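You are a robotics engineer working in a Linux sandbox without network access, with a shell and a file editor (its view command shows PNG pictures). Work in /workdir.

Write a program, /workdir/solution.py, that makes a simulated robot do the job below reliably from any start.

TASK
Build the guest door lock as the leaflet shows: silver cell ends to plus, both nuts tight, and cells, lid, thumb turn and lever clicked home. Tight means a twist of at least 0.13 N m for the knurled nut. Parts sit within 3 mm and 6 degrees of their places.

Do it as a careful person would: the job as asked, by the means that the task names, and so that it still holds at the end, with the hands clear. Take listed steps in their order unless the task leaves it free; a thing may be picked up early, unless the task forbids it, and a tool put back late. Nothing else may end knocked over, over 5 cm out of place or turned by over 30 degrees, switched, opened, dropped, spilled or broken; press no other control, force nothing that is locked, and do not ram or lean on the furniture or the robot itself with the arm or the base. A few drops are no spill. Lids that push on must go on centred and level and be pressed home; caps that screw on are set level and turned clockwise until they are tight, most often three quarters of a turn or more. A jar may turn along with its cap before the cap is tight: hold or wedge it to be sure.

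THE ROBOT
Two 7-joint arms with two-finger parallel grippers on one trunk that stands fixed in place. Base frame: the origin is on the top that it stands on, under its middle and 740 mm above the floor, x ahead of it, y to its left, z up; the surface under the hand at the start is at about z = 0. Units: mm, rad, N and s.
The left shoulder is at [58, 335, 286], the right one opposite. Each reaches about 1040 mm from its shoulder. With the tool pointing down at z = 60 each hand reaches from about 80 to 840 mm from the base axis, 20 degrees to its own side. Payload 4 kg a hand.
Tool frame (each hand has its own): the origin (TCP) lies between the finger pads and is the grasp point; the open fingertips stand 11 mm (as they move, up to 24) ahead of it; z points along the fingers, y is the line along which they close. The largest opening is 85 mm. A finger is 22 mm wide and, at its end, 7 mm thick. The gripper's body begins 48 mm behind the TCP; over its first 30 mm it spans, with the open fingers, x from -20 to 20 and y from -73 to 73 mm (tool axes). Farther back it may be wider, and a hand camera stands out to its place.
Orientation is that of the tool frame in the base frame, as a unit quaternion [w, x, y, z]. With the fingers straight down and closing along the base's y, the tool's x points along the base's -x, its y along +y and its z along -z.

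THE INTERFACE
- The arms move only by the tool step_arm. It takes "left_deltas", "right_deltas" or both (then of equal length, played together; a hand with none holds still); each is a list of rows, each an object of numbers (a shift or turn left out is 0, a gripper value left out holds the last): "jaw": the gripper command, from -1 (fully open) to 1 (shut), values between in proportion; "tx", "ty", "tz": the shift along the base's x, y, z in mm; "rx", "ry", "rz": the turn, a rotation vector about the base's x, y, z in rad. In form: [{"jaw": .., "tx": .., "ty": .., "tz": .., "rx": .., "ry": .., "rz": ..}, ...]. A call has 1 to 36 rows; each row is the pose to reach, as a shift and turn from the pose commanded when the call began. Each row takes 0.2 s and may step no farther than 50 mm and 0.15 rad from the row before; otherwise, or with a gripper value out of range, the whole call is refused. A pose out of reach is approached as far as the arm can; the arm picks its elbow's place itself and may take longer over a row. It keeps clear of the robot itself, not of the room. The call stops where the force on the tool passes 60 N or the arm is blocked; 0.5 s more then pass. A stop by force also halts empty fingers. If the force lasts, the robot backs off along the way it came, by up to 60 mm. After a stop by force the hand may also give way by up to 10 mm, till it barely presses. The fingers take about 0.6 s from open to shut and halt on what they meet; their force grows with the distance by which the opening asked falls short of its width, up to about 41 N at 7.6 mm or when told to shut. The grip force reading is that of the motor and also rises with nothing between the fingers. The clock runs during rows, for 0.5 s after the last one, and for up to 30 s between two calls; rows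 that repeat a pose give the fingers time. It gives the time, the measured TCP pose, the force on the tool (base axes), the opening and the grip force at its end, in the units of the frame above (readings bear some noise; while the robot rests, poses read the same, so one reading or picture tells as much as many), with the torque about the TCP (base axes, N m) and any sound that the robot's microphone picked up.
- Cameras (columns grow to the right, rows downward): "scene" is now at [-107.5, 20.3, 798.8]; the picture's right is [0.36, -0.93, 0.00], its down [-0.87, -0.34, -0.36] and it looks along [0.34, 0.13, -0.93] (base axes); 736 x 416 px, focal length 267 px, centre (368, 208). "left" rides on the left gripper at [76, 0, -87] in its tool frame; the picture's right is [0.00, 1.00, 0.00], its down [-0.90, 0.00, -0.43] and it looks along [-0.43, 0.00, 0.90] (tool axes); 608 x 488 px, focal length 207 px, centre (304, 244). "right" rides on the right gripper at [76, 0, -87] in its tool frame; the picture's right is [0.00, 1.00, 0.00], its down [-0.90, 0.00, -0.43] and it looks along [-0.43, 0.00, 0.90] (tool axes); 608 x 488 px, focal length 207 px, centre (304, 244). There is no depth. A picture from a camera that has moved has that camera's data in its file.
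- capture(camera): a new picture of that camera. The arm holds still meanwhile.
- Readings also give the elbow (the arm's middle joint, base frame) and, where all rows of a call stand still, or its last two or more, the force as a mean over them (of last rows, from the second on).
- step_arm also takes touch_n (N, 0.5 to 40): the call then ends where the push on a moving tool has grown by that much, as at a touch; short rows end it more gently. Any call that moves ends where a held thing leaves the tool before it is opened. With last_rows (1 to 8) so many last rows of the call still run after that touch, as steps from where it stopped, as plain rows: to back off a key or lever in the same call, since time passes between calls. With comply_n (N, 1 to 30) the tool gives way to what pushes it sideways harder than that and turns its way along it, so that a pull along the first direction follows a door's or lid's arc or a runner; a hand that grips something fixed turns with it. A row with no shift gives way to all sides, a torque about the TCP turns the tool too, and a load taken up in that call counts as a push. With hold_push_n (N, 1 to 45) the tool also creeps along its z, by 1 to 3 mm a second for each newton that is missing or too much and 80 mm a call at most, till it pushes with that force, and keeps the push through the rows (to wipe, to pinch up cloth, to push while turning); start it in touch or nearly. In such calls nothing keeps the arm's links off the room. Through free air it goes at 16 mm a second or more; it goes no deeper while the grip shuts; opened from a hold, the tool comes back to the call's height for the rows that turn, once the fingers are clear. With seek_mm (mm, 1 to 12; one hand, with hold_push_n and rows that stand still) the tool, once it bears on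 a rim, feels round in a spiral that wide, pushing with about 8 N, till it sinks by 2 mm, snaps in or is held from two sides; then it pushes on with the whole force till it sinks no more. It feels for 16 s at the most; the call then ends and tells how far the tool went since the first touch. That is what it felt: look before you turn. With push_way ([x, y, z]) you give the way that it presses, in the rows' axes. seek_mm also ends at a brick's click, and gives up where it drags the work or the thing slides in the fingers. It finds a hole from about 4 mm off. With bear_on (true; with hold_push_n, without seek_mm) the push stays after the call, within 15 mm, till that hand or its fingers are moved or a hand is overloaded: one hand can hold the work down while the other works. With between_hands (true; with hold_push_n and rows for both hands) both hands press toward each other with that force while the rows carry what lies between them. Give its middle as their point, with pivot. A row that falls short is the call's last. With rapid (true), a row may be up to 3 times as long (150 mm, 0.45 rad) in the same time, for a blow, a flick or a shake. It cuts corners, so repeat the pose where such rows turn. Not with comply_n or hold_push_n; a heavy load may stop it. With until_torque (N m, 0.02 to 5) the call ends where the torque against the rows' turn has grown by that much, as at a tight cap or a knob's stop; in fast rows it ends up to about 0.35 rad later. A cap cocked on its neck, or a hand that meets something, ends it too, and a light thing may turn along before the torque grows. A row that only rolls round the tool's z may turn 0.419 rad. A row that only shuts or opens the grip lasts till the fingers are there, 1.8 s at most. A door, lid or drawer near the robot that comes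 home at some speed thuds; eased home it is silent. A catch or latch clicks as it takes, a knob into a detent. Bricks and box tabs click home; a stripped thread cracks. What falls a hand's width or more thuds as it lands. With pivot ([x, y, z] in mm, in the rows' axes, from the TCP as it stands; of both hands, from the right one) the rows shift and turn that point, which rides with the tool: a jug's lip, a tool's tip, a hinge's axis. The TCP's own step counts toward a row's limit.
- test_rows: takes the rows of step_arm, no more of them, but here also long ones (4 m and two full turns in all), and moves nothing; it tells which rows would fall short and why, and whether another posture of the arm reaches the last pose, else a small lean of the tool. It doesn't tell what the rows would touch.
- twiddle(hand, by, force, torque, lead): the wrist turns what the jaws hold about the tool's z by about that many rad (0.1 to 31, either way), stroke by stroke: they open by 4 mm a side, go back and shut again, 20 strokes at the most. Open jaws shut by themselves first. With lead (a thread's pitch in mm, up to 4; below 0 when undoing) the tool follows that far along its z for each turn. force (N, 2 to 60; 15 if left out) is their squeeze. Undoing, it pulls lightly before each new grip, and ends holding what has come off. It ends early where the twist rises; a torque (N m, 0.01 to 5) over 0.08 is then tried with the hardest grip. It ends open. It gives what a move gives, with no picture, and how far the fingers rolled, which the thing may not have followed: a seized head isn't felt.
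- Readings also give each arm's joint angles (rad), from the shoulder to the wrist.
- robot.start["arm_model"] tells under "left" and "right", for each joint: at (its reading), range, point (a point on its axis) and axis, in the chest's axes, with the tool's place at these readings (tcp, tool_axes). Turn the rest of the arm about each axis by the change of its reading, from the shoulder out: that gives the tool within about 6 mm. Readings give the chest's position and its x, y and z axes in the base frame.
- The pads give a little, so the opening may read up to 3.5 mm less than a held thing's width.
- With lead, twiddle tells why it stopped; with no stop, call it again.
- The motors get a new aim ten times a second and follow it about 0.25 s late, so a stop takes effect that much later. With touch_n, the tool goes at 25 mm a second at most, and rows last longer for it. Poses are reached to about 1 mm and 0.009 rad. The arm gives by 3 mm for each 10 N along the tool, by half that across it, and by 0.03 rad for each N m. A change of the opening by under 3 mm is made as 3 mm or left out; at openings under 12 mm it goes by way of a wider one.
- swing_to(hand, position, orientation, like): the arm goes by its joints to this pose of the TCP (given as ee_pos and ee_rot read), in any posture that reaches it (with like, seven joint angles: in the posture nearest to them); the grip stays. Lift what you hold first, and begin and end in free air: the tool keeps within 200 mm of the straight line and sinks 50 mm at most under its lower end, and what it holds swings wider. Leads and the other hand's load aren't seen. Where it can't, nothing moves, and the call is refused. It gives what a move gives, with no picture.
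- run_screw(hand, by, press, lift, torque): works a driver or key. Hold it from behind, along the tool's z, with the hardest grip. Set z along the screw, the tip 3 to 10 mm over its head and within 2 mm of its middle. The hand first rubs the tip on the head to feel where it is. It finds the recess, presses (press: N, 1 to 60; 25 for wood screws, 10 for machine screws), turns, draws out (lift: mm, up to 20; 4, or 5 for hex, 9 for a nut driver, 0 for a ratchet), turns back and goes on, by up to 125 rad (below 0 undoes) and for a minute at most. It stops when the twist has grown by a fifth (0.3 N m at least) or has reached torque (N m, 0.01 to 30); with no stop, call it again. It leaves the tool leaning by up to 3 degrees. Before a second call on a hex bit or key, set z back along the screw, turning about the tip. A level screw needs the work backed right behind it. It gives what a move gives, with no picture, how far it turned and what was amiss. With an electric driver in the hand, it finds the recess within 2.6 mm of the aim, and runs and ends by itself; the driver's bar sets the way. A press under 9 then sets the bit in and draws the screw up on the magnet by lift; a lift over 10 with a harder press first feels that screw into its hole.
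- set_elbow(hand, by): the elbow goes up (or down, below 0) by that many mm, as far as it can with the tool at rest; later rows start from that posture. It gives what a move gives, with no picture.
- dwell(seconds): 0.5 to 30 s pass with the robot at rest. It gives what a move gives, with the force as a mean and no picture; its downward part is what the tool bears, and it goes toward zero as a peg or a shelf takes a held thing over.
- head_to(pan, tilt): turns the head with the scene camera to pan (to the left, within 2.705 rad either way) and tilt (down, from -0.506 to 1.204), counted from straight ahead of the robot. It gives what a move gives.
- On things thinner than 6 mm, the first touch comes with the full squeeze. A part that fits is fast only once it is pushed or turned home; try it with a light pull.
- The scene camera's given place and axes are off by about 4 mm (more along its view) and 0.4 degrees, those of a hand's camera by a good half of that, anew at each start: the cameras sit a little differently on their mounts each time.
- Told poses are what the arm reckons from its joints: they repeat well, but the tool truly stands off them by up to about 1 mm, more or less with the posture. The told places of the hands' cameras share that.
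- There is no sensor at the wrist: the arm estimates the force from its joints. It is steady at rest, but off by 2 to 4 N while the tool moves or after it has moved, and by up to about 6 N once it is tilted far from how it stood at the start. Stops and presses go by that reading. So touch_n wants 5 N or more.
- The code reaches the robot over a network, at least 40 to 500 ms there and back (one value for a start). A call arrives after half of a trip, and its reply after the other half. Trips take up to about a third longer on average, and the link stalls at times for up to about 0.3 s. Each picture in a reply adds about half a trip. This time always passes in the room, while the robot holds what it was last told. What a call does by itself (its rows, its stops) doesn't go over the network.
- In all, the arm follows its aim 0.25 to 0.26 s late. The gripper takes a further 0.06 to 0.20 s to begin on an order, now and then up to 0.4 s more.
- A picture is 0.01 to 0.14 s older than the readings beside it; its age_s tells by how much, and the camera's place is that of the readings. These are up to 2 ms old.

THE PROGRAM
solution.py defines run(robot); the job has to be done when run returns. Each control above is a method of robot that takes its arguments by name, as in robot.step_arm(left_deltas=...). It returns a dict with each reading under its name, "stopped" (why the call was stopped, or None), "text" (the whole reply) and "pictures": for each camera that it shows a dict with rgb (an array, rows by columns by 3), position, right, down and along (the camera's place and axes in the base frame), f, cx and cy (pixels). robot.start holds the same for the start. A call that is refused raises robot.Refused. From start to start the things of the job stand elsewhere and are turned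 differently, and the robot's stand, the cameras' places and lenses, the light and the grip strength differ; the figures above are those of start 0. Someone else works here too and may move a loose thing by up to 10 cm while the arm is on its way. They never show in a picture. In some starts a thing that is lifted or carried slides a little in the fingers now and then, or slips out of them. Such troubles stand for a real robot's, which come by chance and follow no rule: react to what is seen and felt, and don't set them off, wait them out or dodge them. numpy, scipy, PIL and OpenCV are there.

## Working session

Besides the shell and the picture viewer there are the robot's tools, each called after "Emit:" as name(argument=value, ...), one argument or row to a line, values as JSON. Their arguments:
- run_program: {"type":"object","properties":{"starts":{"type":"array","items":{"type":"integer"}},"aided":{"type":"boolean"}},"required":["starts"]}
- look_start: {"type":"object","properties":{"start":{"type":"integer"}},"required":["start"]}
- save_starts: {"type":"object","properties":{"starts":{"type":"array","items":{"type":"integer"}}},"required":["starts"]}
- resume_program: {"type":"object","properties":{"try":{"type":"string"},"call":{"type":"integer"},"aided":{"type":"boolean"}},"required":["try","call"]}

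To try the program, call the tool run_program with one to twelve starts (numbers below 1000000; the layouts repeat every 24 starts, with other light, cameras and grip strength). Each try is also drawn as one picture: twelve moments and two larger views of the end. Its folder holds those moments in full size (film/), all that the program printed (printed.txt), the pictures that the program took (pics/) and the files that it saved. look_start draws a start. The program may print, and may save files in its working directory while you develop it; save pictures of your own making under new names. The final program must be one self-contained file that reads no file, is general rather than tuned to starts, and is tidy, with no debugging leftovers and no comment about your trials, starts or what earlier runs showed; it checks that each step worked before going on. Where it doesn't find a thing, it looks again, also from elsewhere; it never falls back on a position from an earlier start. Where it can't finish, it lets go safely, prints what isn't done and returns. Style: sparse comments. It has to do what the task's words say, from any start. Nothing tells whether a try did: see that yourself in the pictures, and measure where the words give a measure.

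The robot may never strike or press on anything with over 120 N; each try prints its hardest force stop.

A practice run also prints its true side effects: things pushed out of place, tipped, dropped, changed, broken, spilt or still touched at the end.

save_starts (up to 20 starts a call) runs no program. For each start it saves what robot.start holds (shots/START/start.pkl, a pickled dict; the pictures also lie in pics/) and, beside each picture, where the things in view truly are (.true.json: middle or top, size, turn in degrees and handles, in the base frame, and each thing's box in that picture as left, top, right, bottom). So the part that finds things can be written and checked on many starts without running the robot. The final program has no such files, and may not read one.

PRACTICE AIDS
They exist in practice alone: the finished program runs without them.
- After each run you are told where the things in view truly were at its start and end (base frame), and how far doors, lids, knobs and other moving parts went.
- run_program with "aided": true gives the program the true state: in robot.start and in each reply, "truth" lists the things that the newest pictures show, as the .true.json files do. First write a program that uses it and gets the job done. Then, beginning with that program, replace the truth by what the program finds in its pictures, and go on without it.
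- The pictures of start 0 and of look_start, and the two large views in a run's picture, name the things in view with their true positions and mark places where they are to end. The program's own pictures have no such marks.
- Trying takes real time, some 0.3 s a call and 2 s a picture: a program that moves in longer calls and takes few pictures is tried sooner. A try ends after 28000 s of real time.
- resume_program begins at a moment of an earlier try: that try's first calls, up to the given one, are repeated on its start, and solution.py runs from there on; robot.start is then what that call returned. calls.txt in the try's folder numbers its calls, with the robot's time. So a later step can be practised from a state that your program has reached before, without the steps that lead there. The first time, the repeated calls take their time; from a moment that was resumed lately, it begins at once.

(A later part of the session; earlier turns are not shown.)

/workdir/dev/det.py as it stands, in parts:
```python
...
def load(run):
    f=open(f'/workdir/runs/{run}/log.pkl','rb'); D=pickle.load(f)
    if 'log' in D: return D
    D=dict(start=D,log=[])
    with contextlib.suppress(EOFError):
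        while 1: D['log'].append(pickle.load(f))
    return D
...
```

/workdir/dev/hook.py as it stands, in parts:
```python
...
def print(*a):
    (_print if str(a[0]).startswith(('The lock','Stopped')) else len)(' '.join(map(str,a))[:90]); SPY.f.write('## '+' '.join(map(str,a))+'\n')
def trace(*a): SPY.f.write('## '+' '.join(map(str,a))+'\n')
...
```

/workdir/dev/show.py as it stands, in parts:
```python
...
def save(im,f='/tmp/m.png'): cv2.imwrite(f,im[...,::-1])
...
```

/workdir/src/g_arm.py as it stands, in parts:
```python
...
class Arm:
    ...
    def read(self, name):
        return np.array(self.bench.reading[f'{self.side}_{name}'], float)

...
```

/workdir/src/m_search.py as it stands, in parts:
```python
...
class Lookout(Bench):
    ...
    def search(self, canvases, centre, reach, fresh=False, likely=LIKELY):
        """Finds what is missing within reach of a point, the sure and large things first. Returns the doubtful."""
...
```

```bash
cd /workdir; grep -n 'nut: it slipped' runs/029_start271/trace.txt; awk '/plan nut/{c++} c>=2' runs/029_start271/trace.txt | cut -c1-210 | head -50; echo ======; awk '/plan cover/{c++} c>=1' runs/029_start272/trace.txt | cut -c1-200 | head -60
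```

```text
413:## nut: it slipped out
## plan nut direct left 1.8 lean 0.00 0.00 31.6 [  23.71 -140.36   27.06] [245.38  40.13 113.52] 
345 t854.9 step_ r  p[536.4, -439.3, 209.8] F[0.6, 0.7, -0.3] w84.8 g0.2 ey-383.0 
346 t857.6 swing r  p[525.8, -235.1, 649.3] F[0.8, 1.4, -1.5] w84.8 g0.0 ey-330.0 
347 t861.8 swing l  p[23.4, -140.4, 209.4] F[1.9, 0.5, 0.2] w0.0 g32.3 ey138.1 
348 t863.5 step_ l  p[24.3, -140.3, 91.6] F[2.0, 1.0, 0.7] w85.1 g0.1 ey79.1 
349 capture left #64
##   confirm nut 1.38 [0.79 0.59 0.  ] [ 0.15  0.   -0.    0.  ] [1.39] 
350 t867.5 step_ l  p[23.4, -140.2, 91.2] F[1.4, 0.4, 0.7] w32.0 g0.0 ey80.1 
351 t870.8 step_ l {'touch_n': 9} p[24.5, -141.1, 27.1] F[1.9, -0.3, 1.9] w32.0 g0.0 ey41.0 
##   at [ 0.92  0.15 -0.05 -0.   -0.    0.  ]
352 t872.2 step_ l  p[24.5, -141.0, 27.1] F[1.5, -0.1, 1.3] w18.0 g39.5 ey41.1 
353 t875.5 step_ l  p[161.5, -69.9, 99.8] F[0.7, 0.6, 0.8] w18.0 g39.8 ey128.9 
354 t878.1 swing l  p[161.3, -69.8, 99.5] F[0.2, 1.7, -0.2] w18.0 g40.4 ey128.2 
355 t881.4 step_ l  p[246.3, 40.2, 137.1] F[1.3, 0.1, 0.6] w18.0 g39.2 ey218.1 
356 capture left #65
##   in hand [-0.2  -0.    0.18  0.01 -0.01 -0.  ] [0.75, 0.75] 
357 t883.0 step_ l  p[246.4, 40.8, 126.5] F[1.8, 0.7, 1.2] w18.0 g40.0 ey212.9 
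358 t884.7 step_ l {'touch_n': 7} p[246.3, 40.0, 118.9] F[1.8, 1.8, 1.1] w18.0 g40.6 ey207.0 stopped in row 5 (left hand): TOUCH
359 t886.0 step_ l {'touch_n': 12} p[246.3, 40.1, 118.9] F[1.8, 1.8, 1.3] w18.0 g39.2 ey207.0 stopped in row 3 (left hand): TOUCH
##   heights [4.94 4.94] [-0.36 -0.45] [1.8 1.8 1.3]
360 t907.0 twidd l {'by': 5.2, 'force': 20, 'torque': 0.2, 'lead': 0.8} p[245.4, 39.7, 117.9] F[1.2, 2.2, 1.0] w27.5 g0.0 ey243.1 fingers rolled: 5.201 | strokes: 3
##     joints [ 0.54  0.45 -0.6   2.1   0.39  0.7   0.66] [218.  243.1 666.2] 5.201
361 t908.2 set_e l {'by': 200} p[245.3, 39.8, 117.9] F[3.1, -0.3, 0.9] w27.5 g0.0 ey232.2 left hand out of reach, approached as far as the arm can: row 1
##     joints [ 0.66  0.41 -0.43  2.1   0.27  0.67  0.78] [196.2 232.2 671.9]
362 t929.7 twidd l {'by': 5.2, 'force': 20, 'torque': 0.2, 'lead': 0.8} p[245.6, 40.2, 116.9] F[1.5, 0.7, 1.6] w27.5 g0.1 ey281.0 fingers rolled: 5.201 | strokes: 3
##     joints [ 0.23  0.67 -1.12  2.1   0.8   0.89  2.3 ] [311.8 281.  618.9] 10.402
363 t932.2 set_e l {'by': 200} p[245.7, 40.2, 117.0] F[2.0, 1.7, 0.4] w27.5 g0.2 ey221.9 left hand out of reach, approached as far as the arm can: row 1
##     joints [ 0.78  0.39 -0.28  2.11  0.17  0.65  2.94] [178.1 221.9 675. ]
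364 t962.9 twidd l {'by': 5.2, 'force': 20, 'torque': 0.2, 'lead': 0.8} p[245.5, 40.2, 116.4] F[1.8, 0.8, 1.1] w27.5 g0.1 ey257.9 fingers rolled: 5.201 | strokes: 3
##     joints [ 0.4   0.52 -0.81  2.1   0.55  0.74  1.49] [251.  257.9 654. ] 15.602999999999998
365 t964.5 set_e l {'by': 200} p[245.6, 40.1, 116.5] F[0.8, 0.7, 0.2] w27.2 g0.1 ey234.7 left hand out of reach, approached as far as the arm can: row 1
##     joints [ 0.62  0.43 -0.48  2.11  0.3   0.67  1.74] [202.9 234.7 669.9]
366 t995.1 twidd l {'by': 5.2, 'force': 20, 'torque': 0.2, 'lead': 0.8} p[245.6, 40.2, 115.3] F[1.5, -0.5, 0.6] w26.8 g0.0 ey233.1 fingers rolled: 5.201 | strokes: 4
##     joints [ 0.64  0.42 -0.46  2.11  0.3   0.67  0.66] [201.1 233.1 669.9] 20.804
367 t996.6 set_e l {'by': 200} p[245.6, 40.3, 115.4] F[1.0, 0.7, 0.9] w26.8 g0.1 ey215.1 left hand out of reach, approached as far as the arm can: row 1
##     joints [ 0.84  0.39 -0.19  2.12  0.12  0.64  0.85] [168.9 215.1 676.2]
368 t1017.7 twidd l {'by': 5.2, 'force': 20, 'torque': 0.2, 'lead': 0.8} p[245.9, 39.6, 114.6] F[1.2, 0.5, 0.7] w25.6 g0.1 ey273.0 fingers rolled: 5.201 | strokes: 3
##     joints [ 0.27  0.62 -1.03  2.1   0.73  0.83  2.27] [294.  273.  631.1] 26.005
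369 t1020.5 set_e l {'by': 200} p[245.9, 39.7, 114.7] F[1.1, 1.7, 1.2] w25.6 g0.0 ey203.0 left hand out of reach, approached as far as the arm can: row 1
##     joints [ 0.99  0.38 -0.    2.12 -0.01  0.64  3.03] [150.1 203.  676.9]
370 t1050.9 twidd l {'by': 5.2, 'force': 20, 'torque': 0.2, 'lead': 0.8} p[245.5, 40.2, 114.1] F[-0.1, 0.3, 1.8] w25.6 g0.1 ey250.0 fingers rolled: 5.201 | strokes: 3
##     joints [ 0.45  0.49 -0.72  2.1   0.48  0.72  1.46] [238.8 250.  658. ] 31.206
371 t1052.7 set_e l {'by': 200} p[245.5, 40.3, 114.3] F[1.7, 0.5, 0.3] w25.6 g0.0 ey221.1 left hand out of reach, approached as far as the arm can: row 1
##     joints [ 0.77  0.4  -0.29  2.11  0.17  0.65  1.78] [182.2 221.1 673.8]
372 t1073.8 twidd l {'by': 5.2, 'force': 20, 'torque': 0.2, 'lead': 0.8} p[245.6, 39.9, 113.6] F[1.1, 1.1, 1.1] w25.6 g0.0 ey291.1 fingers rolled: 5.201 | strokes: 3
##     joints [ 0.16  0.83 -1.32  2.1   0.96  1.05  3.  ] [363.9 291.1 573.8] 36.407
373 t1074.9 set_e l {'by': 200} p[245.7, 40.1, 113.8] F[1.4, 0.3, -0.1] w25.6 g0.0 ey288.0 left hand out of reach, approached as far as the arm can: row 1
##     joints [ 0.18  0.78 -1.25  2.1   0.92  0.99  3.06] [347.  288.  590.8]
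374 t1097.1 twidd l {'by': 5.2, 'force': 20, 'torque': 0.2, 'lead': 0.8} p[245.7, 40.1, 113.3] F[1.5, 1.5, -0.2] w25.6 g0.1 ey259.2 fingers rolled: 1.239 | strokes: 3 | stopped: the twist at the wrist rose to t
##     joints [ 0.37  0.55 -0.85  2.1   0.6   0.76  1.71] [262.  259.2 648.1] 37.645999999999994
======
## plan cover detour right 12.4 lean 0.00 0.00 70 [ 335.24 -528.3    25.75] [ 422.5  -215.15   26.36] 
351 t913.9 step_ r  p[233.2, -416.0, 210.9] F[-0.9, -1.7, -1.1] w0.0 g20.2 ey-330.0 
352 t918.3 swing r  p[335.2, -528.6, 210.1] F[0.1, -0.9, 0.3] w0.0 g20.1 ey-381.1 
353 t920.0 step_ r  p[335.3, -527.7, 91.3] F[0.0, -1.5, 0.9] w85.3 g0.2 ey-433.1 
354 capture right #66
##   confirm cover 1.73 [0.96 0.81 0.05] [ 0.31  0.3   0.14 -0.  ] [1.73] 
355 t927.2 step_ r  p[335.4, -527.8, 91.3] F[-0.4, -1.6, 0.7] w70.4 g0.1 ey-435.1 
356 t930.7 step_ r {'touch_n': 9} p[335.7, -528.4, 25.2] F[-0.7, 0.2, 1.8] w70.4 g0.0 ey-472.1 
##   at [ 0.16  0.36  0.69 -0.    0.    0.  ]
357 t932.7 step_ r  p[335.7, -528.3, 25.5] F[-0.8, 0.2, 1.2] w56.0 g24.5 ey-472.1 
358 t936.8 step_ r  p[416.3, -387.5, 132.8] F[-1.0, -1.2, -0.7] w46.8 g0.0 ey-361.1 
359 t937.5 swing r  p[416.3, -387.3, 132.8] F[-1.2, -0.6, 0.8] w0.0 g19.5 ey-360.0 stopped (right hand): the held thing left the tool
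## cover: it slipped out
## look near [ 348.23 -383.07  120.63]
360 t938.6 step_ r  p[415.6, -386.9, 210.5] F[0.5, -0.6, -0.5] w0.0 g19.7 ey-351.0 
361 t946.7 swing r  p[381.3, -360.5, 209.5] F[0.6, -0.2, 0.7] w0.0 g20.4 ey-339.1 
362 t948.0 step_ r  p[380.7, -360.7, 170.1] F[-0.7, 0.0, 1.2] w84.8 g0.0 ey-346.0 
363 capture right #67
364 t949.0 step_ r  p[380.9, -361.0, 210.9] F[-0.4, -1.6, 0.8] w84.8 g0.1 ey-343.0 
365 t957.5 swing r  p[308.0, -382.9, 209.8] F[1.1, -0.4, 0.3] w84.8 g0.0 ey-336.0 
366 t958.8 step_ r  p[308.2, -383.4, 170.4] F[-0.2, -1.1, 0.8] w84.8 g0.1 ey-346.0 
367 capture right #68
## look all over cover
368 t967.9 step_ r  p[308.7, -383.1, 209.8] F[-0.8, -2.3, -1.4] w84.8 g0.0 ey-335.0 
369 t975.0 swing r  p[144.7, -540.5, 209.7] F[0.6, -1.2, -0.1] w84.8 g0.2 ey-309.0 
370 t976.2 step_ r  p[144.8, -539.4, 210.6] F[0.3, -1.6, -0.8] w84.8 g0.1 ey-308.0 
371 capture right #69
372 t979.0 swing r  p[144.9, -780.3, 209.5] F[0.7, -0.7, 1.0] w84.8 g0.1 ey-507.0 
373 t980.2 step_ r  p[145.1, -780.1, 210.7] F[0.6, -1.6, 1.3] w84.8 g0.1 ey-503.8 
374 capture right #70
375 t985.2 swing r  p[525.7, -235.4, 649.2] F[2.0, -1.7, -1.0] w84.8 g0.1 ey-331.2 
376 t988.6 swing r  p[374.6, -60.3, 209.6] F[1.4, -0.4, 1.0] w84.8 g0.1 ey-241.9 
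377 t989.8 step_ r  p[375.4, -60.3, 210.8] F[0.4, -0.9, 0.2] w84.8 g0.1 ey-242.1 
378 capture right #71
379 t992.7 swing r  p[374.7, -300.1, 210.1] F[-0.2, -1.3, -0.4] w84.8 g0.0 ey-328.0 
380 t994.0 step_ r  p[374.8, -300.0, 210.0] F[-0.2, -1.3, -0.5] w84.8 g0.0 ey-328.0 
381 capture right #72
382 t997.0 swing r  p[375.0, -540.1, 209.4] F[0.3, -0.5, 0.6] w84.8 g0.1 ey-397.9 
383 t998.2 step_ r  p[375.0, -539.6, 210.6] F[0.3, -0.9, 0.3] w84.8 g0.0 ey-396.9 
384 capture right #73
385 t1000.9 swing r  p[374.6, -780.5, 209.5] F[-0.5, -1.0, 0.6] w84.8 g0.1 ey-539.9 
386 t1002.1 step_ r  p[375.6, -779.5, 210.6] F[-0.8, -1.9, 0.1] w84.8 g0.1 ey-538.9 
387 capture right #74
388 t1006.1 swing r  p[526.0, -235.0, 649.2] F[0.7, 0.0, -1.3] w84.8 g0.0 ey-330.0 
389 t1009.9 swing r  p[144.3, 179.4, 209.3] F[1.4, -0.6, 1.4] w84.8 g0.1 ey-109.2 
390 t1011.2 step_ r  p[145.4, 180.6, 210.6] F[0.6, -0.9, 0.5] w84.8 g0.1 ey-108.0 
391 capture right #75
392 t1015.2 swing r  p[526.1, -235.4, 649.3] F[0.1, 1.8, -0.5] w84.8 g0.0 ey-327.0 
393 t1020.5 swing l  p[375.3, 179.7, 210.0] F[-0.8, -0.2, -2.0] w21.6 g0.0 ey294.0 
394 t1021.8 step_ l  p[374.5, 179.6, 209.6] F[0.4, -0.2, -2.3] w85.3 g0.1 ey294.0 
395 capture left #76
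## look near [ 376.36 -402.28   13.02]
396 t1038.0 swing l  p[526.5, 235.9, 649.1] F[-0.9, 0.2, -3.0] w85.3 g0.0 ey326.1 
397 t1050.3 swing r  p[409.5, -379.5, 209.6] F[1.2, -1.8, 1.1] w84.8 g0.0 ey-344.2 
398 t1051.5 step_ r  p[409.0, -379.6, 170.6] F[-0.8, -1.5, 1.0] w84.8 g0.0 ey-347.1 
399 capture right #77
400 t1052.6 step_ r  p[409.0, -379.1, 210.0] F[-0.1, 0.9, -0.8] w84.8 g0.1 ey-344.0 
401 t1061.0 swing r  p[336.5, -401.8, 209.9] F[-0.5, -2.0, 0.4] w84.8 g0.1 ey-346.2 
402 t1062.3 step_ r  p[335.8, -402.7, 170.5] F[-0.4, -1.8, 0.5] w84.8 g0.0 ey-351.0 
403 capture right #78
```

View /workdir/runs/029_start272/film.png

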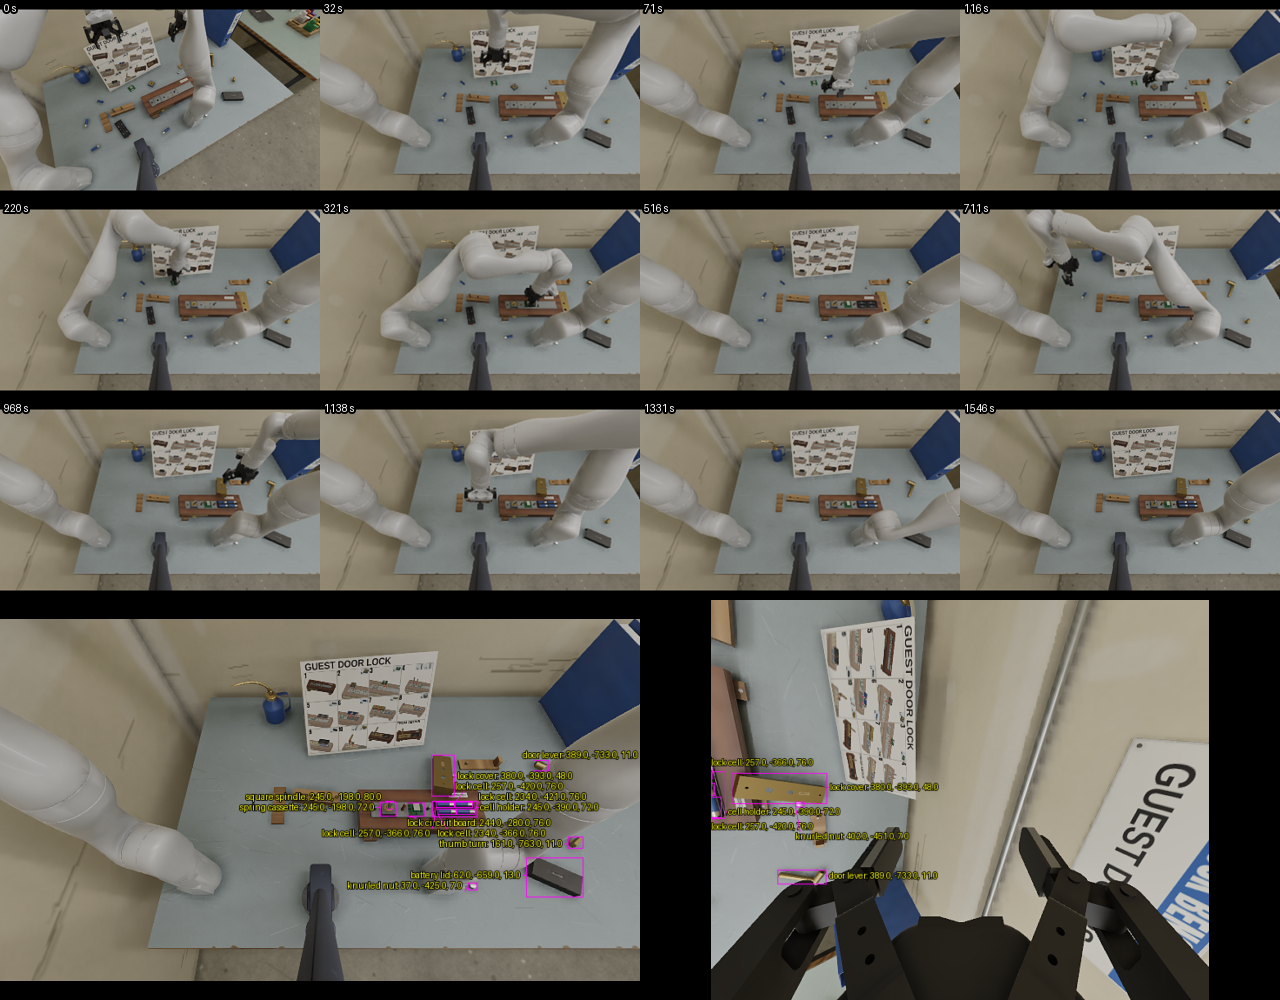

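```bash
cd /workdir; sed -n 398,440p runs/029_start271/trace.txt | cut -c1-200; grep '^##' runs/029_start271/trace.txt | tail -22 | cut -c1-200; cd dev; ./p <<'EOF'
from det import *
D=load('029_start271')
print(len(D['log']), [ (i,l['h']) for i,l in enumerate(D['log'])][64:76], D['log'][70]['truth'])
EOF
```

```text
325 t805.9 step_ r  p[246.0, 3.9, 145.4] F[-0.1, 0.0, -0.4] w85.1 g0.0 ey-249.1 
326 capture right #60
##   seated [-0.81  0.06  0.48  0.09 -0.17 -0.32] support 0.85 
## plan nut direct right 1.5 lean 0.00 0.00 31.6 [ 559.07 -538.2    27.06] [245.38  40.13 113.52] 
327 t811.5 step_ r  p[246.3, 4.3, 210.5] F[1.1, -0.6, -0.6] w85.1 g0.0 ey-288.9 
328 t815.5 swing r  p[525.9, -235.5, 649.0] F[2.3, 1.2, -1.8] w85.1 g0.1 ey-329.2 
329 t818.0 swing r  p[558.4, -538.3, 210.1] F[0.6, 0.2, 0.8] w85.1 g0.1 ey-426.0 
330 t819.6 step_ r  p[559.8, -538.4, 90.7] F[0.4, -0.5, -0.6] w85.1 g0.0 ey-440.0 
331 capture right #61
##   confirm nut 1.36 [0.78 0.58 0.  ] [ 0.09  0.03 -0.01 -0.  ] [1.36] 
332 t822.7 step_ r  p[558.7, -538.1, 91.4] F[0.1, -0.6, -0.5] w31.1 g0.1 ey-438.0 
333 t826.0 step_ r {'touch_n': 9} p[559.1, -538.0, 27.4] F[0.8, 0.5, -0.3] w31.1 g0.1 ey-453.1 
##   at [-0.1   0.04 -0.35 -0.   -0.    0.  ]
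334 t827.7 step_ r  p[559.0, -538.0, 27.5] F[0.8, 0.4, -0.4] w16.4 g39.7 ey-453.1 
335 t830.7 step_ r  p[576.9, -369.3, 132.9] F[0.1, 0.6, -0.3] w0.0 g29.6 ey-345.9 stopped in row 13 (right hand): the held thing left the tool
## nut: it slipped out
## look near [ 576.88 -369.4   112.05]
336 t832.5 step_ r  p[577.1, -369.0, 210.4] F[1.0, 0.1, -0.5] w0.0 g29.4 ey-343.2 
337 t834.7 swing r  p[526.2, -235.0, 649.1] F[2.1, 1.1, -2.5] w0.0 g29.1 ey-329.6 
338 t838.0 swing r  p[609.9, -417.3, 209.4] F[0.2, 0.7, 1.1] w0.0 g29.2 ey-373.0 
339 t839.2 step_ r  p[610.2, -416.9, 170.3] F[0.4, 1.0, -0.3] w84.8 g0.1 ey-372.9 
340 capture right #62
341 t840.3 step_ r  p[609.6, -415.5, 210.9] F[1.0, 1.4, -0.4] w84.8 g0.1 ey-374.0 
342 t848.6 swing r  p[537.4, -439.3, 210.1] F[1.4, 0.3, 0.2] w84.8 g0.1 ey-382.9 
343 t850.1 step_ r  p[536.5, -439.4, 169.9] F[0.3, -0.2, 0.6] w84.8 g0.0 ey-387.0 
344 capture right #63
## plan nut direct left 1.8 lean 0.00 0.00 31.6 [  23.71 -140.36   27.06] [245.38  40.13 113.52] 
345 t854.9 step_ r  p[536.4, -439.3, 209.8] F[0.6, 0.7, -0.3] w84.8 g0.2 ey-383.0 
346 t857.6 swing r  p[525.8, -235.1, 649.3] F[0.8, 1.4, -1.5] w84.8 g0.0 ey-330.0 
347 t861.8 swing l  p[23.4, -140.4, 209.4] F[1.9, 0.5, 0.2] w0.0 g32.3 ey138.1 
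348 t863.5 step_ l  p[24.3, -140.3, 91.6] F[2.0, 1.0, 0.7] w85.1 g0.1 ey79.1 
349 capture left #64
##   confirm nut 1.38 [0.79 0.59 0.  ] [ 0.15  0.   -0.    0.  ] [1.39] 
350 t867.5 step_ l  p[23.4, -140.2, 91.2] F[1.4, 0.4, 0.7] w32.0 g0.0 ey80.1 
351 t870.8 step_ l {'touch_n': 9} p[24.5, -141.1, 27.1] F[1.9, -0.3, 1.9] w32.0 g0.0 ey41.0 
##   at [ 0.92  0.15 -0.05 -0.   -0.    0.  ]
352 t872.2 step_ l  p[24.5, -141.0, 27.1] F[1.5, -0.1, 1.3] w18.0 g39.5 ey41.1 
353 t875.5 step_ l  p[161.5, -69.9, 99.8] F[0.7, 0.6, 0.8] w18.0 g39.8 ey128.9 
354 t878.1 swing l  p[161.3, -69.8, 99.5] F[0.2, 1.7, -0.2] w18.0 g40.4 ey128.2 
355 t881.4 step_ l  p[246.3, 40.2, 137.1] F[1.3, 0.1, 0.6] w18.0 g39.2 ey218.1 
356 capture left #65
##   in hand [-0.2  -0.    0.18  0.01 -0.01 -0.  ] [0.75, 0.75] 
357 t883.0 step_ l  p[246.4, 40.8, 126.5] F[1.8, 0.7, 1.2] w18.0 g40.0 ey212.9 
##     joints [ 0.66  0.41 -0.43  2.1   0.27  0.67  0.78] [196.2 232.2 671.9]
##     joints [ 0.23  0.67 -1.12  2.1   0.8   0.89  2.3 ] [311.8 281.  618.9] 10.402
##     joints [ 0.78  0.39 -0.28  2.11  0.17  0.65  2.94] [178.1 221.9 675. ]
##     joints [ 0.4   0.52 -0.81  2.1   0.55  0.74  1.49] [251.  257.9 654. ] 15.602999999999998
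##     joints [ 0.62  0.43 -0.48  2.11  0.3   0.67  1.74] [202.9 234.7 669.9]
##     joints [ 0.64  0.42 -0.46  2.11  0.3   0.67  0.66] [201.1 233.1 669.9] 20.804
##     joints [ 0.84  0.39 -0.19  2.12  0.12  0.64  0.85] [168.9 215.1 676.2]
##     joints [ 0.27  0.62 -1.03  2.1   0.73  0.83  2.27] [294.  273.  631.1] 26.005
##     joints [ 0.99  0.38 -0.    2.12 -0.01  0.64  3.03] [150.1 203.  676.9]
##     joints [ 0.45  0.49 -0.72  2.1   0.48  0.72  1.46] [238.8 250.  658. ] 31.206
##     joints [ 0.77  0.4  -0.29  2.11  0.17  0.65  1.78] [182.2 221.1 673.8]
##     joints [ 0.16  0.83 -1.32  2.1   0.96  1.05  3.  ] [363.9 291.1 573.8] 36.407
##     joints [ 0.18  0.78 -1.25  2.1   0.92  0.99  3.06] [347.  288.  590.8]
##     joints [ 0.37  0.55 -0.85  2.1   0.6   0.76  1.71] [262.  259.2 648.1] 37.645999999999994
##   nut False the twist at the wrist rose to the torque asked for 37.645999999999994
## look all over nut
## look near [ 576.88 -369.4   112.05]
## look all over nut
## look near [ 576.88 -369.4   112.05]
## look all over nut
## look near [ 530.74 -279.98    6.63]
## Stopped: the nut is not to be found. Not fitted: nut, lid, thumb turn, lever
96 [(64, 'left'), (65, 'left'), (66, 'left'), (67, 'left'), (68, 'right'), (69, 'right'), (70, 'right'), (71, 'right'), (72, 'right'), (73, 'right'), (74, 'right'), (75, 'right')] None
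```

View /workdir/runs/029_start271/film.png

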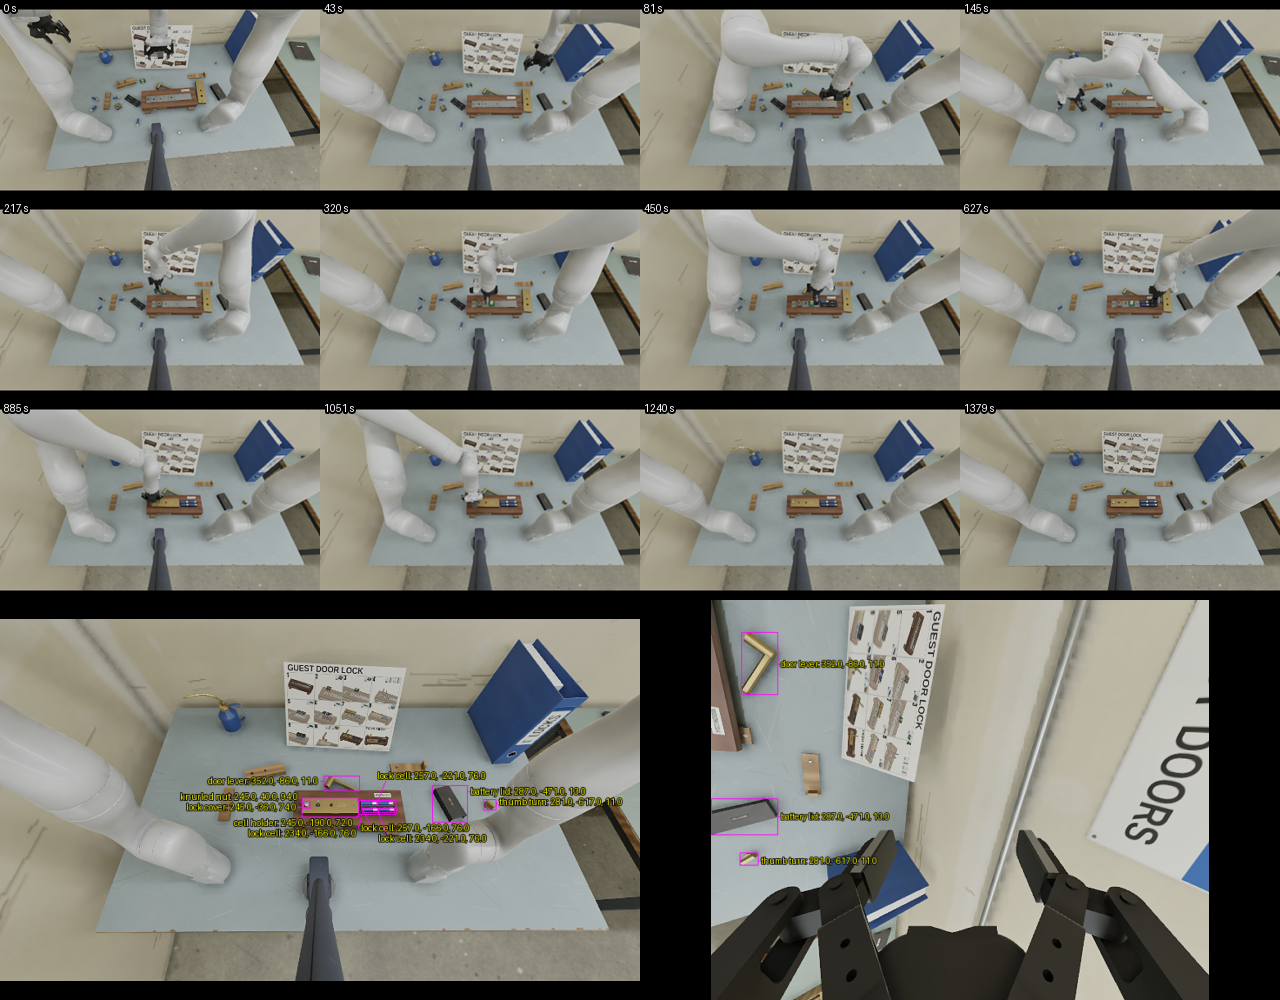

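```bash
cd /workdir/dev; ./p <<'EOF'
from det import *
D=load('029_start271')
for i in range(60,96): print(i,D['log'][i]['h'],np.round(D['log'][i]['pic']['position']),end=' | ')
ims=[D['log'][i]['pic']['rgb'][...,:3] for i in (62,63,70,71)]
save(np.vstack([np.hstack(ims[:2]),np.hstack(ims[2:])]))
EOF
```

```text
60 right [244. -94. 206.] | 61 right [ 523. -603.  178.] | 62 right [ 548. -458.  258.] | 63 right [ 613. -439.  257.] | 64 left [  87. -184.  178.] | 65 left [323.  41. 224.] | 66 left [453. 140. 296.] | 67 left [452. 379. 296.] | 68 right [  70. -580.  297.] | 69 right [ 452. -101.  296.] | 70 right [ 452. -340.  296.] | 71 right [ 452. -580.  297.] | 72 right [ 72. 140. 298.] | 73 right [  70. -100.  297.] | 74 right [ 549. -459.  258.] | 75 right [ 613. -439.  257.] | 76 right [ 130. -519.  258.] | 77 right [482. -39. 257.] | 78 right [ 482. -279.  257.] | 79 right [ 482. -520.  257.] | 80 right [130. 200. 257.] | 81 right [131. -39. 257.] | 82 left [131. 440. 256.] | 83 left [482. 201. 256.] | 84 left [482. 439. 256.] | 85 right [ 548. -459.  257.] | 86 right [ 614. -438.  258.] | 87 right [  11. -639.  257.] | 88 right [ 422. -161.  257.] | 89 right [ 421. -400.  257.] | 90 right [ 422. -639.  257.] | 91 left [423.  80. 256.] | 92 left [423. 320. 256.] | 93 left [  12. -160.  257.] | 94 right [ 517. -329.  258.] | 95 right [ 469. -296.  258.] | 
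```

View /tmp/m.png

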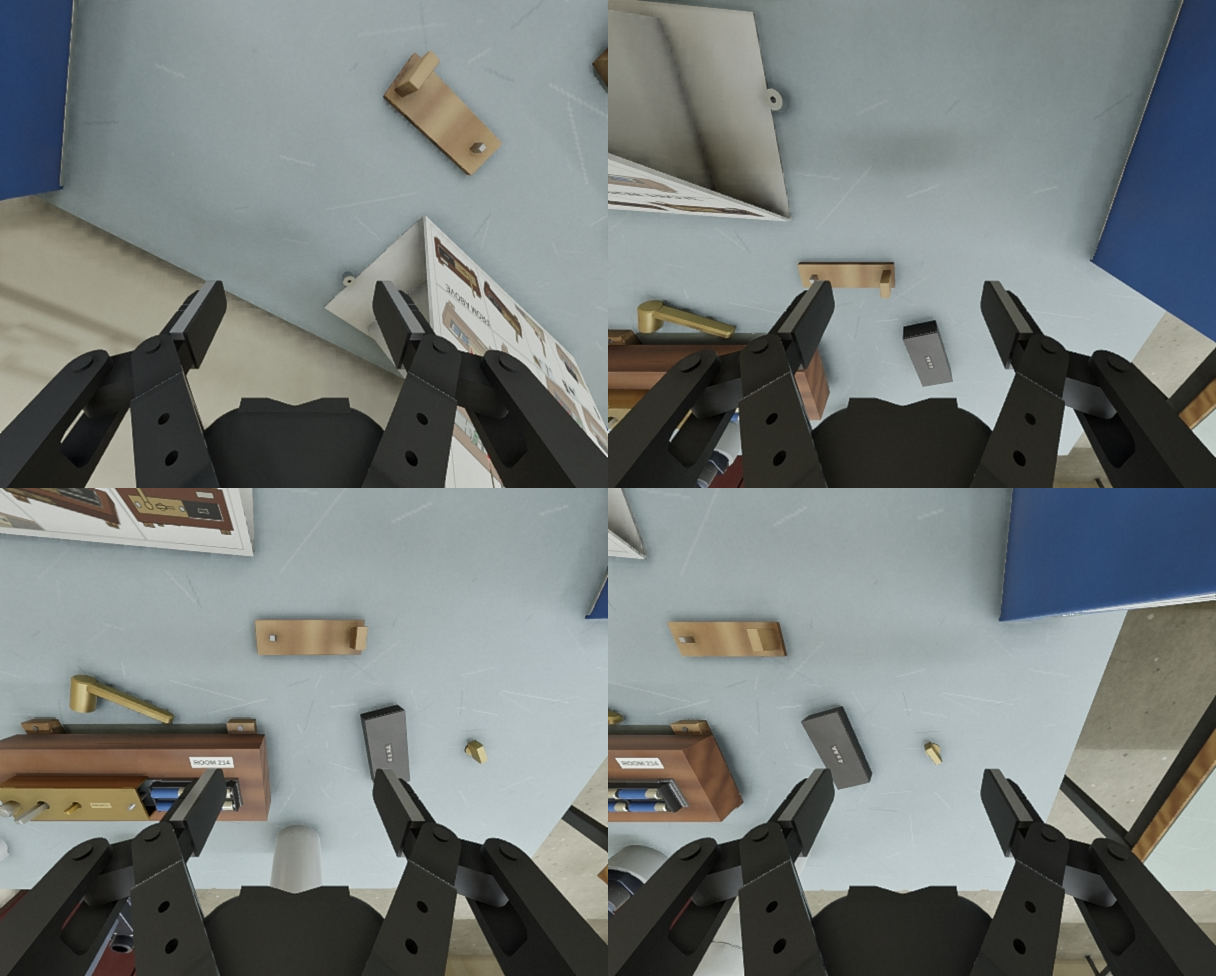

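```bash
cd /workdir; python3 - <<'EOF'
import glob,re
import numpy as np
def vec(s): return np.array([float(x) for x in re.search(r'\[([^\]]*)\]',s)[1].replace(',',' ').split()])
for run in sorted(glob.glob('runs/02[459]_*')):
    L=open(run+'/trace.txt').read().split('\n')
    for i,l in enumerate(L):
        if 'slipped out' in l and l.startswith('## '):
            kind=l[3:].split(':')[0]
            near=next((x for x in L[i:i+12] if 'look near' in x),None)
            fnd=next((x for x in L[i:i+40] if ('found '+kind in x or 'closer '+kind in x)),None)
            p=vec(near) if near else None
            stop=[x for x in L[i-4:i] if 'left the tool' in x]
            print(run[5:],kind.ljust(10),p.round(),'->',(vec(fnd).round(),round(float(np.linalg.norm((vec(fnd)-p)[:2]))),re.search(r'up (\[[^\]]*\])',fnd)[1]) if fnd else None, (stop[0].split()[2],re.findall(r'row \d+',stop[0])) if stop else '')
EOF
sed -n 1,281p src/g_arm.py
```

```text
024_start13 cell       [347. 376.  47.] -> (array([333., 404.,   7.]), 31, '[ 0. -0.  1.]') ('step_', ['row 8'])
025_start40 cell       [514. 370.  47.] -> (array([511., 391.,   7.]), 22, '[-0. -0.  1.]') ('step_', ['row 6'])
025_start40 cell       [513. 190.  47.] -> (array([515., 217.,   7.]), 28, '[-0. -0.  1.]') ('step_', ['row 16'])
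025_start44 thumb turn [ 256. -705.   49.] -> (array([ 261., -705.,   11.]), 5, '[ 0. -0.  1.]') ('step_', ['row 4'])
029_start264 cassette   [413. 304.  63.] -> (array([414., 304.,   7.]), 2, '[-0. -0.  1.]') ('step_', ['row 5'])
029_start264 cell       [282. 201. 134.] -> (array([346., 265.,   7.]), 90, '[-0. -0.  1.]') ('step_', ['row 13'])
029_start266 lid        [ 316. -677.   54.] -> (array([ 305., -709.,   13.]), 34, '[0. 0. 1.]') ('step_', ['row 14'])
029_start267 nut        [ 226. -568.   42.] -> (array([ 239., -564.,    8.]), 13, '[ 1.  0. -0.]') ('step_', ['row 4'])
029_start268 cell       [411. 312.  51.] -> (array([355., 364.,   7.]), 77, '[ 0. -0.  1.]') ('step_', ['row 20'])
029_start268 cell       [333. 325.  54.] -> (array([317., 346.,   7.]), 26, '[ 0. -0.  1.]') ('step_', ['row 17'])
029_start268 cover      [ 295. -161.  107.] -> (array([ 304., -264.,   13.]), 103, '[ 0. -0. -1.]') ('step_', ['row 13'])
029_start269 holder     [ 286. -236.  114.] -> (array([ 296., -218.,   67.]), 21, '[-0. -0.  1.]') ('step_', ['row 8'])
029_start269 holder     [ 363. -197.   79.] -> (array([ 359., -216.,    7.]), 20, '[ 0. -0.  1.]') ('swing', [])
029_start269 nut        [ 342. -303.   79.] -> (array([ 353., -325.,    7.]), 25, '[-0. -0.  1.]') ('step_', ['row 8'])
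029_start271 cell       [320. 417.  47.] -> (array([319., 417.,   7.]), 1, '[-0. -0.  1.]') ('step_', ['row 5'])
029_start271 nut        [ 577. -369.  112.] -> None ('step_', ['row 13'])
029_start272 cell       [344. 237.  48.] -> (array([341., 241.,   7.]), 5, '[-0. -0.  1.]') ('step_', ['row 5'])
029_start272 cover      [ 348. -383.  121.] -> None ('swing', [])
029_start273 cell       [ 486. -108.   47.] -> (array([505., -79.,   7.]), 35, '[ 0. -0.  1.]') ('step_', ['row 4'])
029_start273 nut        [ 340. -427.   46.] -> (array([ 349., -436.,    7.]), 13, '[-0. -0.  1.]') ('swing', [])
029_start274 nut        [ 383. -410.   79.] -> (array([ 410., -388.,    7.]), 35, '[-0. -0.  1.]') ('swing', [])

# ---------------------------------------------------------------- arms

UPPER_ARM, FOREARM, WRIST_TO_TCP = 421.0, 314.5, 309.5
TRAVEL_Z = 210.0
NUT_PITCH = 0.8
SWIVELS = sorted(np.linspace(-1.2, 1.2, 13), key=abs)
MAST = np.linspace((0, 0, 0), (-110, 0, 830), 22)


class Trouble(Exception):
    """A step did not work out."""


class NoWay(Trouble):
    """The robot refused a move."""


class Gone(Trouble):
    """A part is nowhere on the bench."""


class Lost(Trouble):
    """A part has to be looked for, near where it last was."""

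    def __init__(self, part, why):
        super().__init__(why)
        self.part = part


def unstopped(stopped):
    if stopped:
        raise Trouble(stopped)


def between(a, b, part):
    step = np.r_[b[:3, 3] - a[:3, 3], rotvec(b @ inv(a))] * part
    pose = turn(*step[3:]) @ a
    pose[:3, 3] = a[:3, 3] + step[:3]
    return pose


def line(start, goals, step, angle=0.13):
    poses = []
    for goal in goals:
        length = max(norm(goal[:3, 3] - start[:3, 3]) / step, angle_between(goal, start) / angle)
        count = max(1, int(np.ceil(length)))
        poses += [between(start, goal, (k + 1) / count) for k in range(count)]
        start = goal
    return poses


def aloft(tool):
    return raised(tool, max(0.0, TRAVEL_Z - tool[2, 3]))


def lean(tool):
    return np.arccos(np.clip(-tool[2, 2], -1, 1))


def along_links(points):
    return np.vstack([np.linspace(a, b, 10) for a, b in zip(points, points[1:])])


class Arm:
    def __init__(self, bench, side):
        self.bench, self.side = bench, side
        self.sign = 1 if side == 'left' else -1
        model = bench.robot.start['arm_model'][side]
        self.shoulder = np.array(bench.reading['chest position']) + [*model['point'][0][:2], model['point'][1][2]]
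        self.limits = np.array(model['range'])
        self.signs = np.array([-self.sign, 1, self.sign, 1, self.sign, 1, self.sign])
        self.flange = np.eye(4)
        self.flange[:3, :3] = self.chain(self.joints)[1][:3, :3].T @ self.tool[:3, :3]
        self.camera = SimpleNamespace(pose=MOUNT)
        self.parked = False
        self.load = self.hold = None
        self.heard = ''

    def read(self, name):
        return np.array(self.bench.reading[f'{self.side}_{name}'], float)

    @property
    def tool(self):
        pose = shift(*self.read('ee_pos'))
        pose[:3, :3] = Rotation.from_quat(np.roll(self.read('ee_rot'), -1)).as_matrix()
        return pose

    @property
    def joints(self):
        return self.read('joint angles')

    @property
    def opening(self):
        return float(self.read('opening'))

    @property
    def hand(self):
        return Thing('hand', self.tool, gripper(round(self.opening, 1)))

    @property
    def links(self):
        points = self.chain(self.joints)[0]
        return [Thing('link', shift(*a) @ tilted(b - a), Shape([post(0, 0, 56, (-50, norm(b - a) + 50), 'white', 0)]))
                for a, b in zip(points[:2], points[1:])]

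    def chain(self, joints):
        """Shoulder, elbow, wrist and TCP at these joint angles, and the tool's pose."""
        q = joints * self.signs
        pose, points = shift(*self.shoulder), [self.shoulder]
        for k, length in enumerate((UPPER_ARM, FOREARM, WRIST_TO_TCP)):
            pose = pose @ turn(z=q[2 * k]) @ turn(y=q[2 * k + 1]) @ shift(z=length)
            points.append(pose[:3, 3])
        return np.array(points), pose @ turn(z=q[6]) @ self.flange

    def span(self, tool):
        return norm(tool[:3, 3] - WRIST_TO_TCP * tool[:3, 2] - self.shoulder)

    def reaches(self, tool):
        return 250 < self.span(tool) < 724

    def solve(self, tool, swivel):
        """Joint angles for a pose, with the elbow swung by that angle from its highest place."""
        wrist = tool[:3, 3] - WRIST_TO_TCP * tool[:3, 2] - self.shoulder
        span, way = np.clip(norm(wrist), 200, 734), unit(wrist)
        along = (UPPER_ARM ** 2 - FOREARM ** 2 + span ** 2) / (2 * span)
        side = unit(np.cross(UP, way))
        out = np.cos(swivel) * np.cross(way, side) + np.sin(swivel) * side
        elbow = along * way + np.sqrt(UPPER_ARM ** 2 - along ** 2) * out
        frame, q = np.eye(4), []
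        for k, link in enumerate((elbow, wrist - elbow, tool[:3, 2])):
            x, y, z = unit(link) @ frame[:3, :3]
            roll, bend = np.arctan2(y, x), np.arccos(np.clip(z, -1, 1))
            if k == 0 and abs(bend) < 0.02:
                roll = np.arctan2(way[1], way[0])
            if k != 1 and np.cos(roll - (np.arctan2(way[1], way[0]) if k == 0 else 0)) < -0.3:
                roll, bend = wrap(roll + pi), -bend
            frame = frame @ turn(z=roll) @ turn(y=bend)
            q += [roll, bend]
        return np.r_[q, yaw_of(inv(frame) @ tool @ inv(self.flange))] * self.signs

    def allows(self, joints):
        """Within the joints' ranges, clear of the mast, and the elbow no farther out than shoulder or wrist."""
        slack = np.minimum(joints - self.limits[:, 0], self.limits[:, 1] - joints)
        if (slack < [0.2, 0.1, 0.2, 0.02, 0.2, 0.08, 0.25]).any():
            return False
        points = self.chain(joints)[0]
        shoulder, elbow, wrist, _ = self.sign * points[:, 1]
        return elbow < max(shoulder, wrist) + 2 and cdist(along_links(points)[:-3], MAST).min() > 100

    def posture(self, *tools):
        """Joint angles for the first pose, with a swivel that suits all of them, and how awkward that is."""
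        spans = [self.span(tool) for tool in tools]
        slack = min(min(spans) - 250, 724 - max(spans))
        if slack > 0:
            for swivel in SWIVELS:
                if all(self.allows(self.solve(tool, swivel)) for tool in tools):
                    joints = self.solve(tools[0], swivel)
                    strain = np.maximum(np.abs(joints[[2, 3, 6]]) - [0.4, 2.3, 2.2], 0) @ [1, 10, 1]
                    return joints, max(0, 1 - slack / 40) + swivel ** 2 + strain
        return None, np.inf

    def joints_for(self, *tools):
        joints = self.posture(*tools)[0]
        if joints is None:
            raise NoWay('out of reach')
        return joints

    def call(self, name, **args):
        try:
            reply = self.bench.reading = getattr(self.bench.robot, name)(**args)
        except self.bench.robot.Refused as refusal:
            raise NoWay(str(refusal)) from None
        self.heard += reply['text']
        self.parked = False
        if self.load:
            self.load.pose = self.tool @ self.hold
            if 'left the tool' in (reply['stopped'] or '') or self.opening < 1.5:
                part, self.load = self.load, None
                raise Lost(part, 'it slipped out')
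        return reply['stopped']

    def rows(self, poses, opening=None, **options):
        """Runs through the poses, one to a row. Returns why it stopped, if it did."""
        start, stopped = self.tool, None
        while poses and not stopped:
            batch, poses, rows = poses[:36], poses[36:], []
            for pose in batch:
                step = np.r_[pose[:3, 3] - start[:3, 3], rotvec(pose @ inv(start))]
                rows.append(dict(zip(('tx', 'ty', 'tz', 'rx', 'ry', 'rz'), map(float, step))))
                if opening is not None:
                    rows[-1]['jaw'] = float(np.clip(1 - opening / 42.5, -1, 1))
            stopped = self.call('step_arm', **{self.side + '_deltas': rows}, **options)
            start = batch[-1]
        return stopped

    def move(self, *goals, step=40.0, rest=0, opening=None, **options):
        return self.rows(line(self.tool, goals, step) + [goals[-1]] * rest, opening, **options)

    def set_jaws(self, opening):
        return self.rows([self.tool] * 3, opening)

    def reach(self, goal, step):
        """Moves to a pose and takes out what it falls short by."""
        for _ in range(3):
            unstopped(self.move(goal, step=step))
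            if norm((self.tool - goal)[:3, 3] * [1, 1, 0.25]) < 0.4:
                break
        if norm((self.tool - goal)[:3, 3]) > 3:
            raise NoWay('the arm falls short')

    def lower(self, tool, force):
        """Goes straight down until it pushes with that force. Tells how far over the pose it ends."""
        self.move(raised(self.tool, min(0, tool[2, 3] - self.tool[2, 3]) - force - 4), step=3, touch_n=force)
        return self.tool[2, 3] - tool[2, 3]

    def seek(self):
        self.rows([self.tool] * 5, hold_push_n=10, seek_mm=4, push_way=[0, 0, -1])

    def screw(self, angle, torque):
        """Turns what lies between the jaws, a few strokes at a time. Tells why it ended, and how far it turned."""
        way, turned = float(np.sign(angle)), 0.0
        for _ in range(int(abs(angle) / 4)):
            stopped = self.call('twiddle', hand=self.side, by=5.2 * way, force=20, torque=torque, lead=NUT_PITCH * way) or ''
            turned += abs(self.bench.reading.get('fingers rolled') or 0)
            trace('    joints', self.joints, self.read('elbow'), turned)  # dbg
            if turned > abs(angle) or any(words in stopped for words in ('torque asked for', 'nothing', 'off')):
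                break
            self.call('set_elbow', hand=self.side, by=200)
            trace('    joints', self.joints, self.read('elbow'))  # dbg
        return stopped, turned

    @property
    def clicked(self):
        return 'snap' in self.heard or 'click' in self.heard

    def click(self, tool):
        """Presses down until something clicks home."""
        for force in (30, 38):
            height = self.lower(tool, force)
            trace('  click', force, round(height, 1), [l for l in self.heard.split('\n') if 'heard' in l])  # dbg
            if self.clicked:
                return height < 3
        return False

    def let_go(self, opening):
        self.load = None
        self.set_jaws(max(opening, self.opening))
        unstopped(self.move(raised(self.tool, 25), step=6))

    def swing(self, tool, joints, splits=2):
        quaternion = np.roll(Rotation.from_matrix(tool[:3, :3]).as_quat(), 1)
        try:
            unstopped(self.call('swing_to', hand=self.side, position=tool[:3, 3].tolist(),
                                orientation=quaternion.tolist(), like=joints.tolist()))
        except NoWay:
            if not splits:
                raise
            halfway = (self.joints + joints) / 2
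            self.swing(aloft(self.chain(halfway)[1]), halfway, 0)
            self.swing(tool, joints, splits - 1)

    def roll(self, angle):
        """Turns the last joint alone; in rows, the elbow would swing out."""
        self.swing(self.tool @ turn(z=angle * self.signs[6]), self.joints + angle * np.eye(7)[6], 0)

    def rise(self):
        if self.tool[2, 3] < TRAVEL_Z - 5:
            unstopped(self.move(aloft(self.tool)))

    def park(self):
        """Goes up high over its own base, where the other arm passes under it."""
        if not self.parked:
            self.rise()
            joints = np.array([-0.2 * self.sign, 0.08, 0, 0.85, 0, 1.55, 0]) * self.signs
            joints[6] = np.clip(self.joints[6], -1.6, 1.6)
            self.swing(self.chain(joints)[1], joints)
            self.parked = True

    def look(self):
        return View(self.bench.robot.capture(camera=self.side)['pictures'][self.side], self.bench, self)
```

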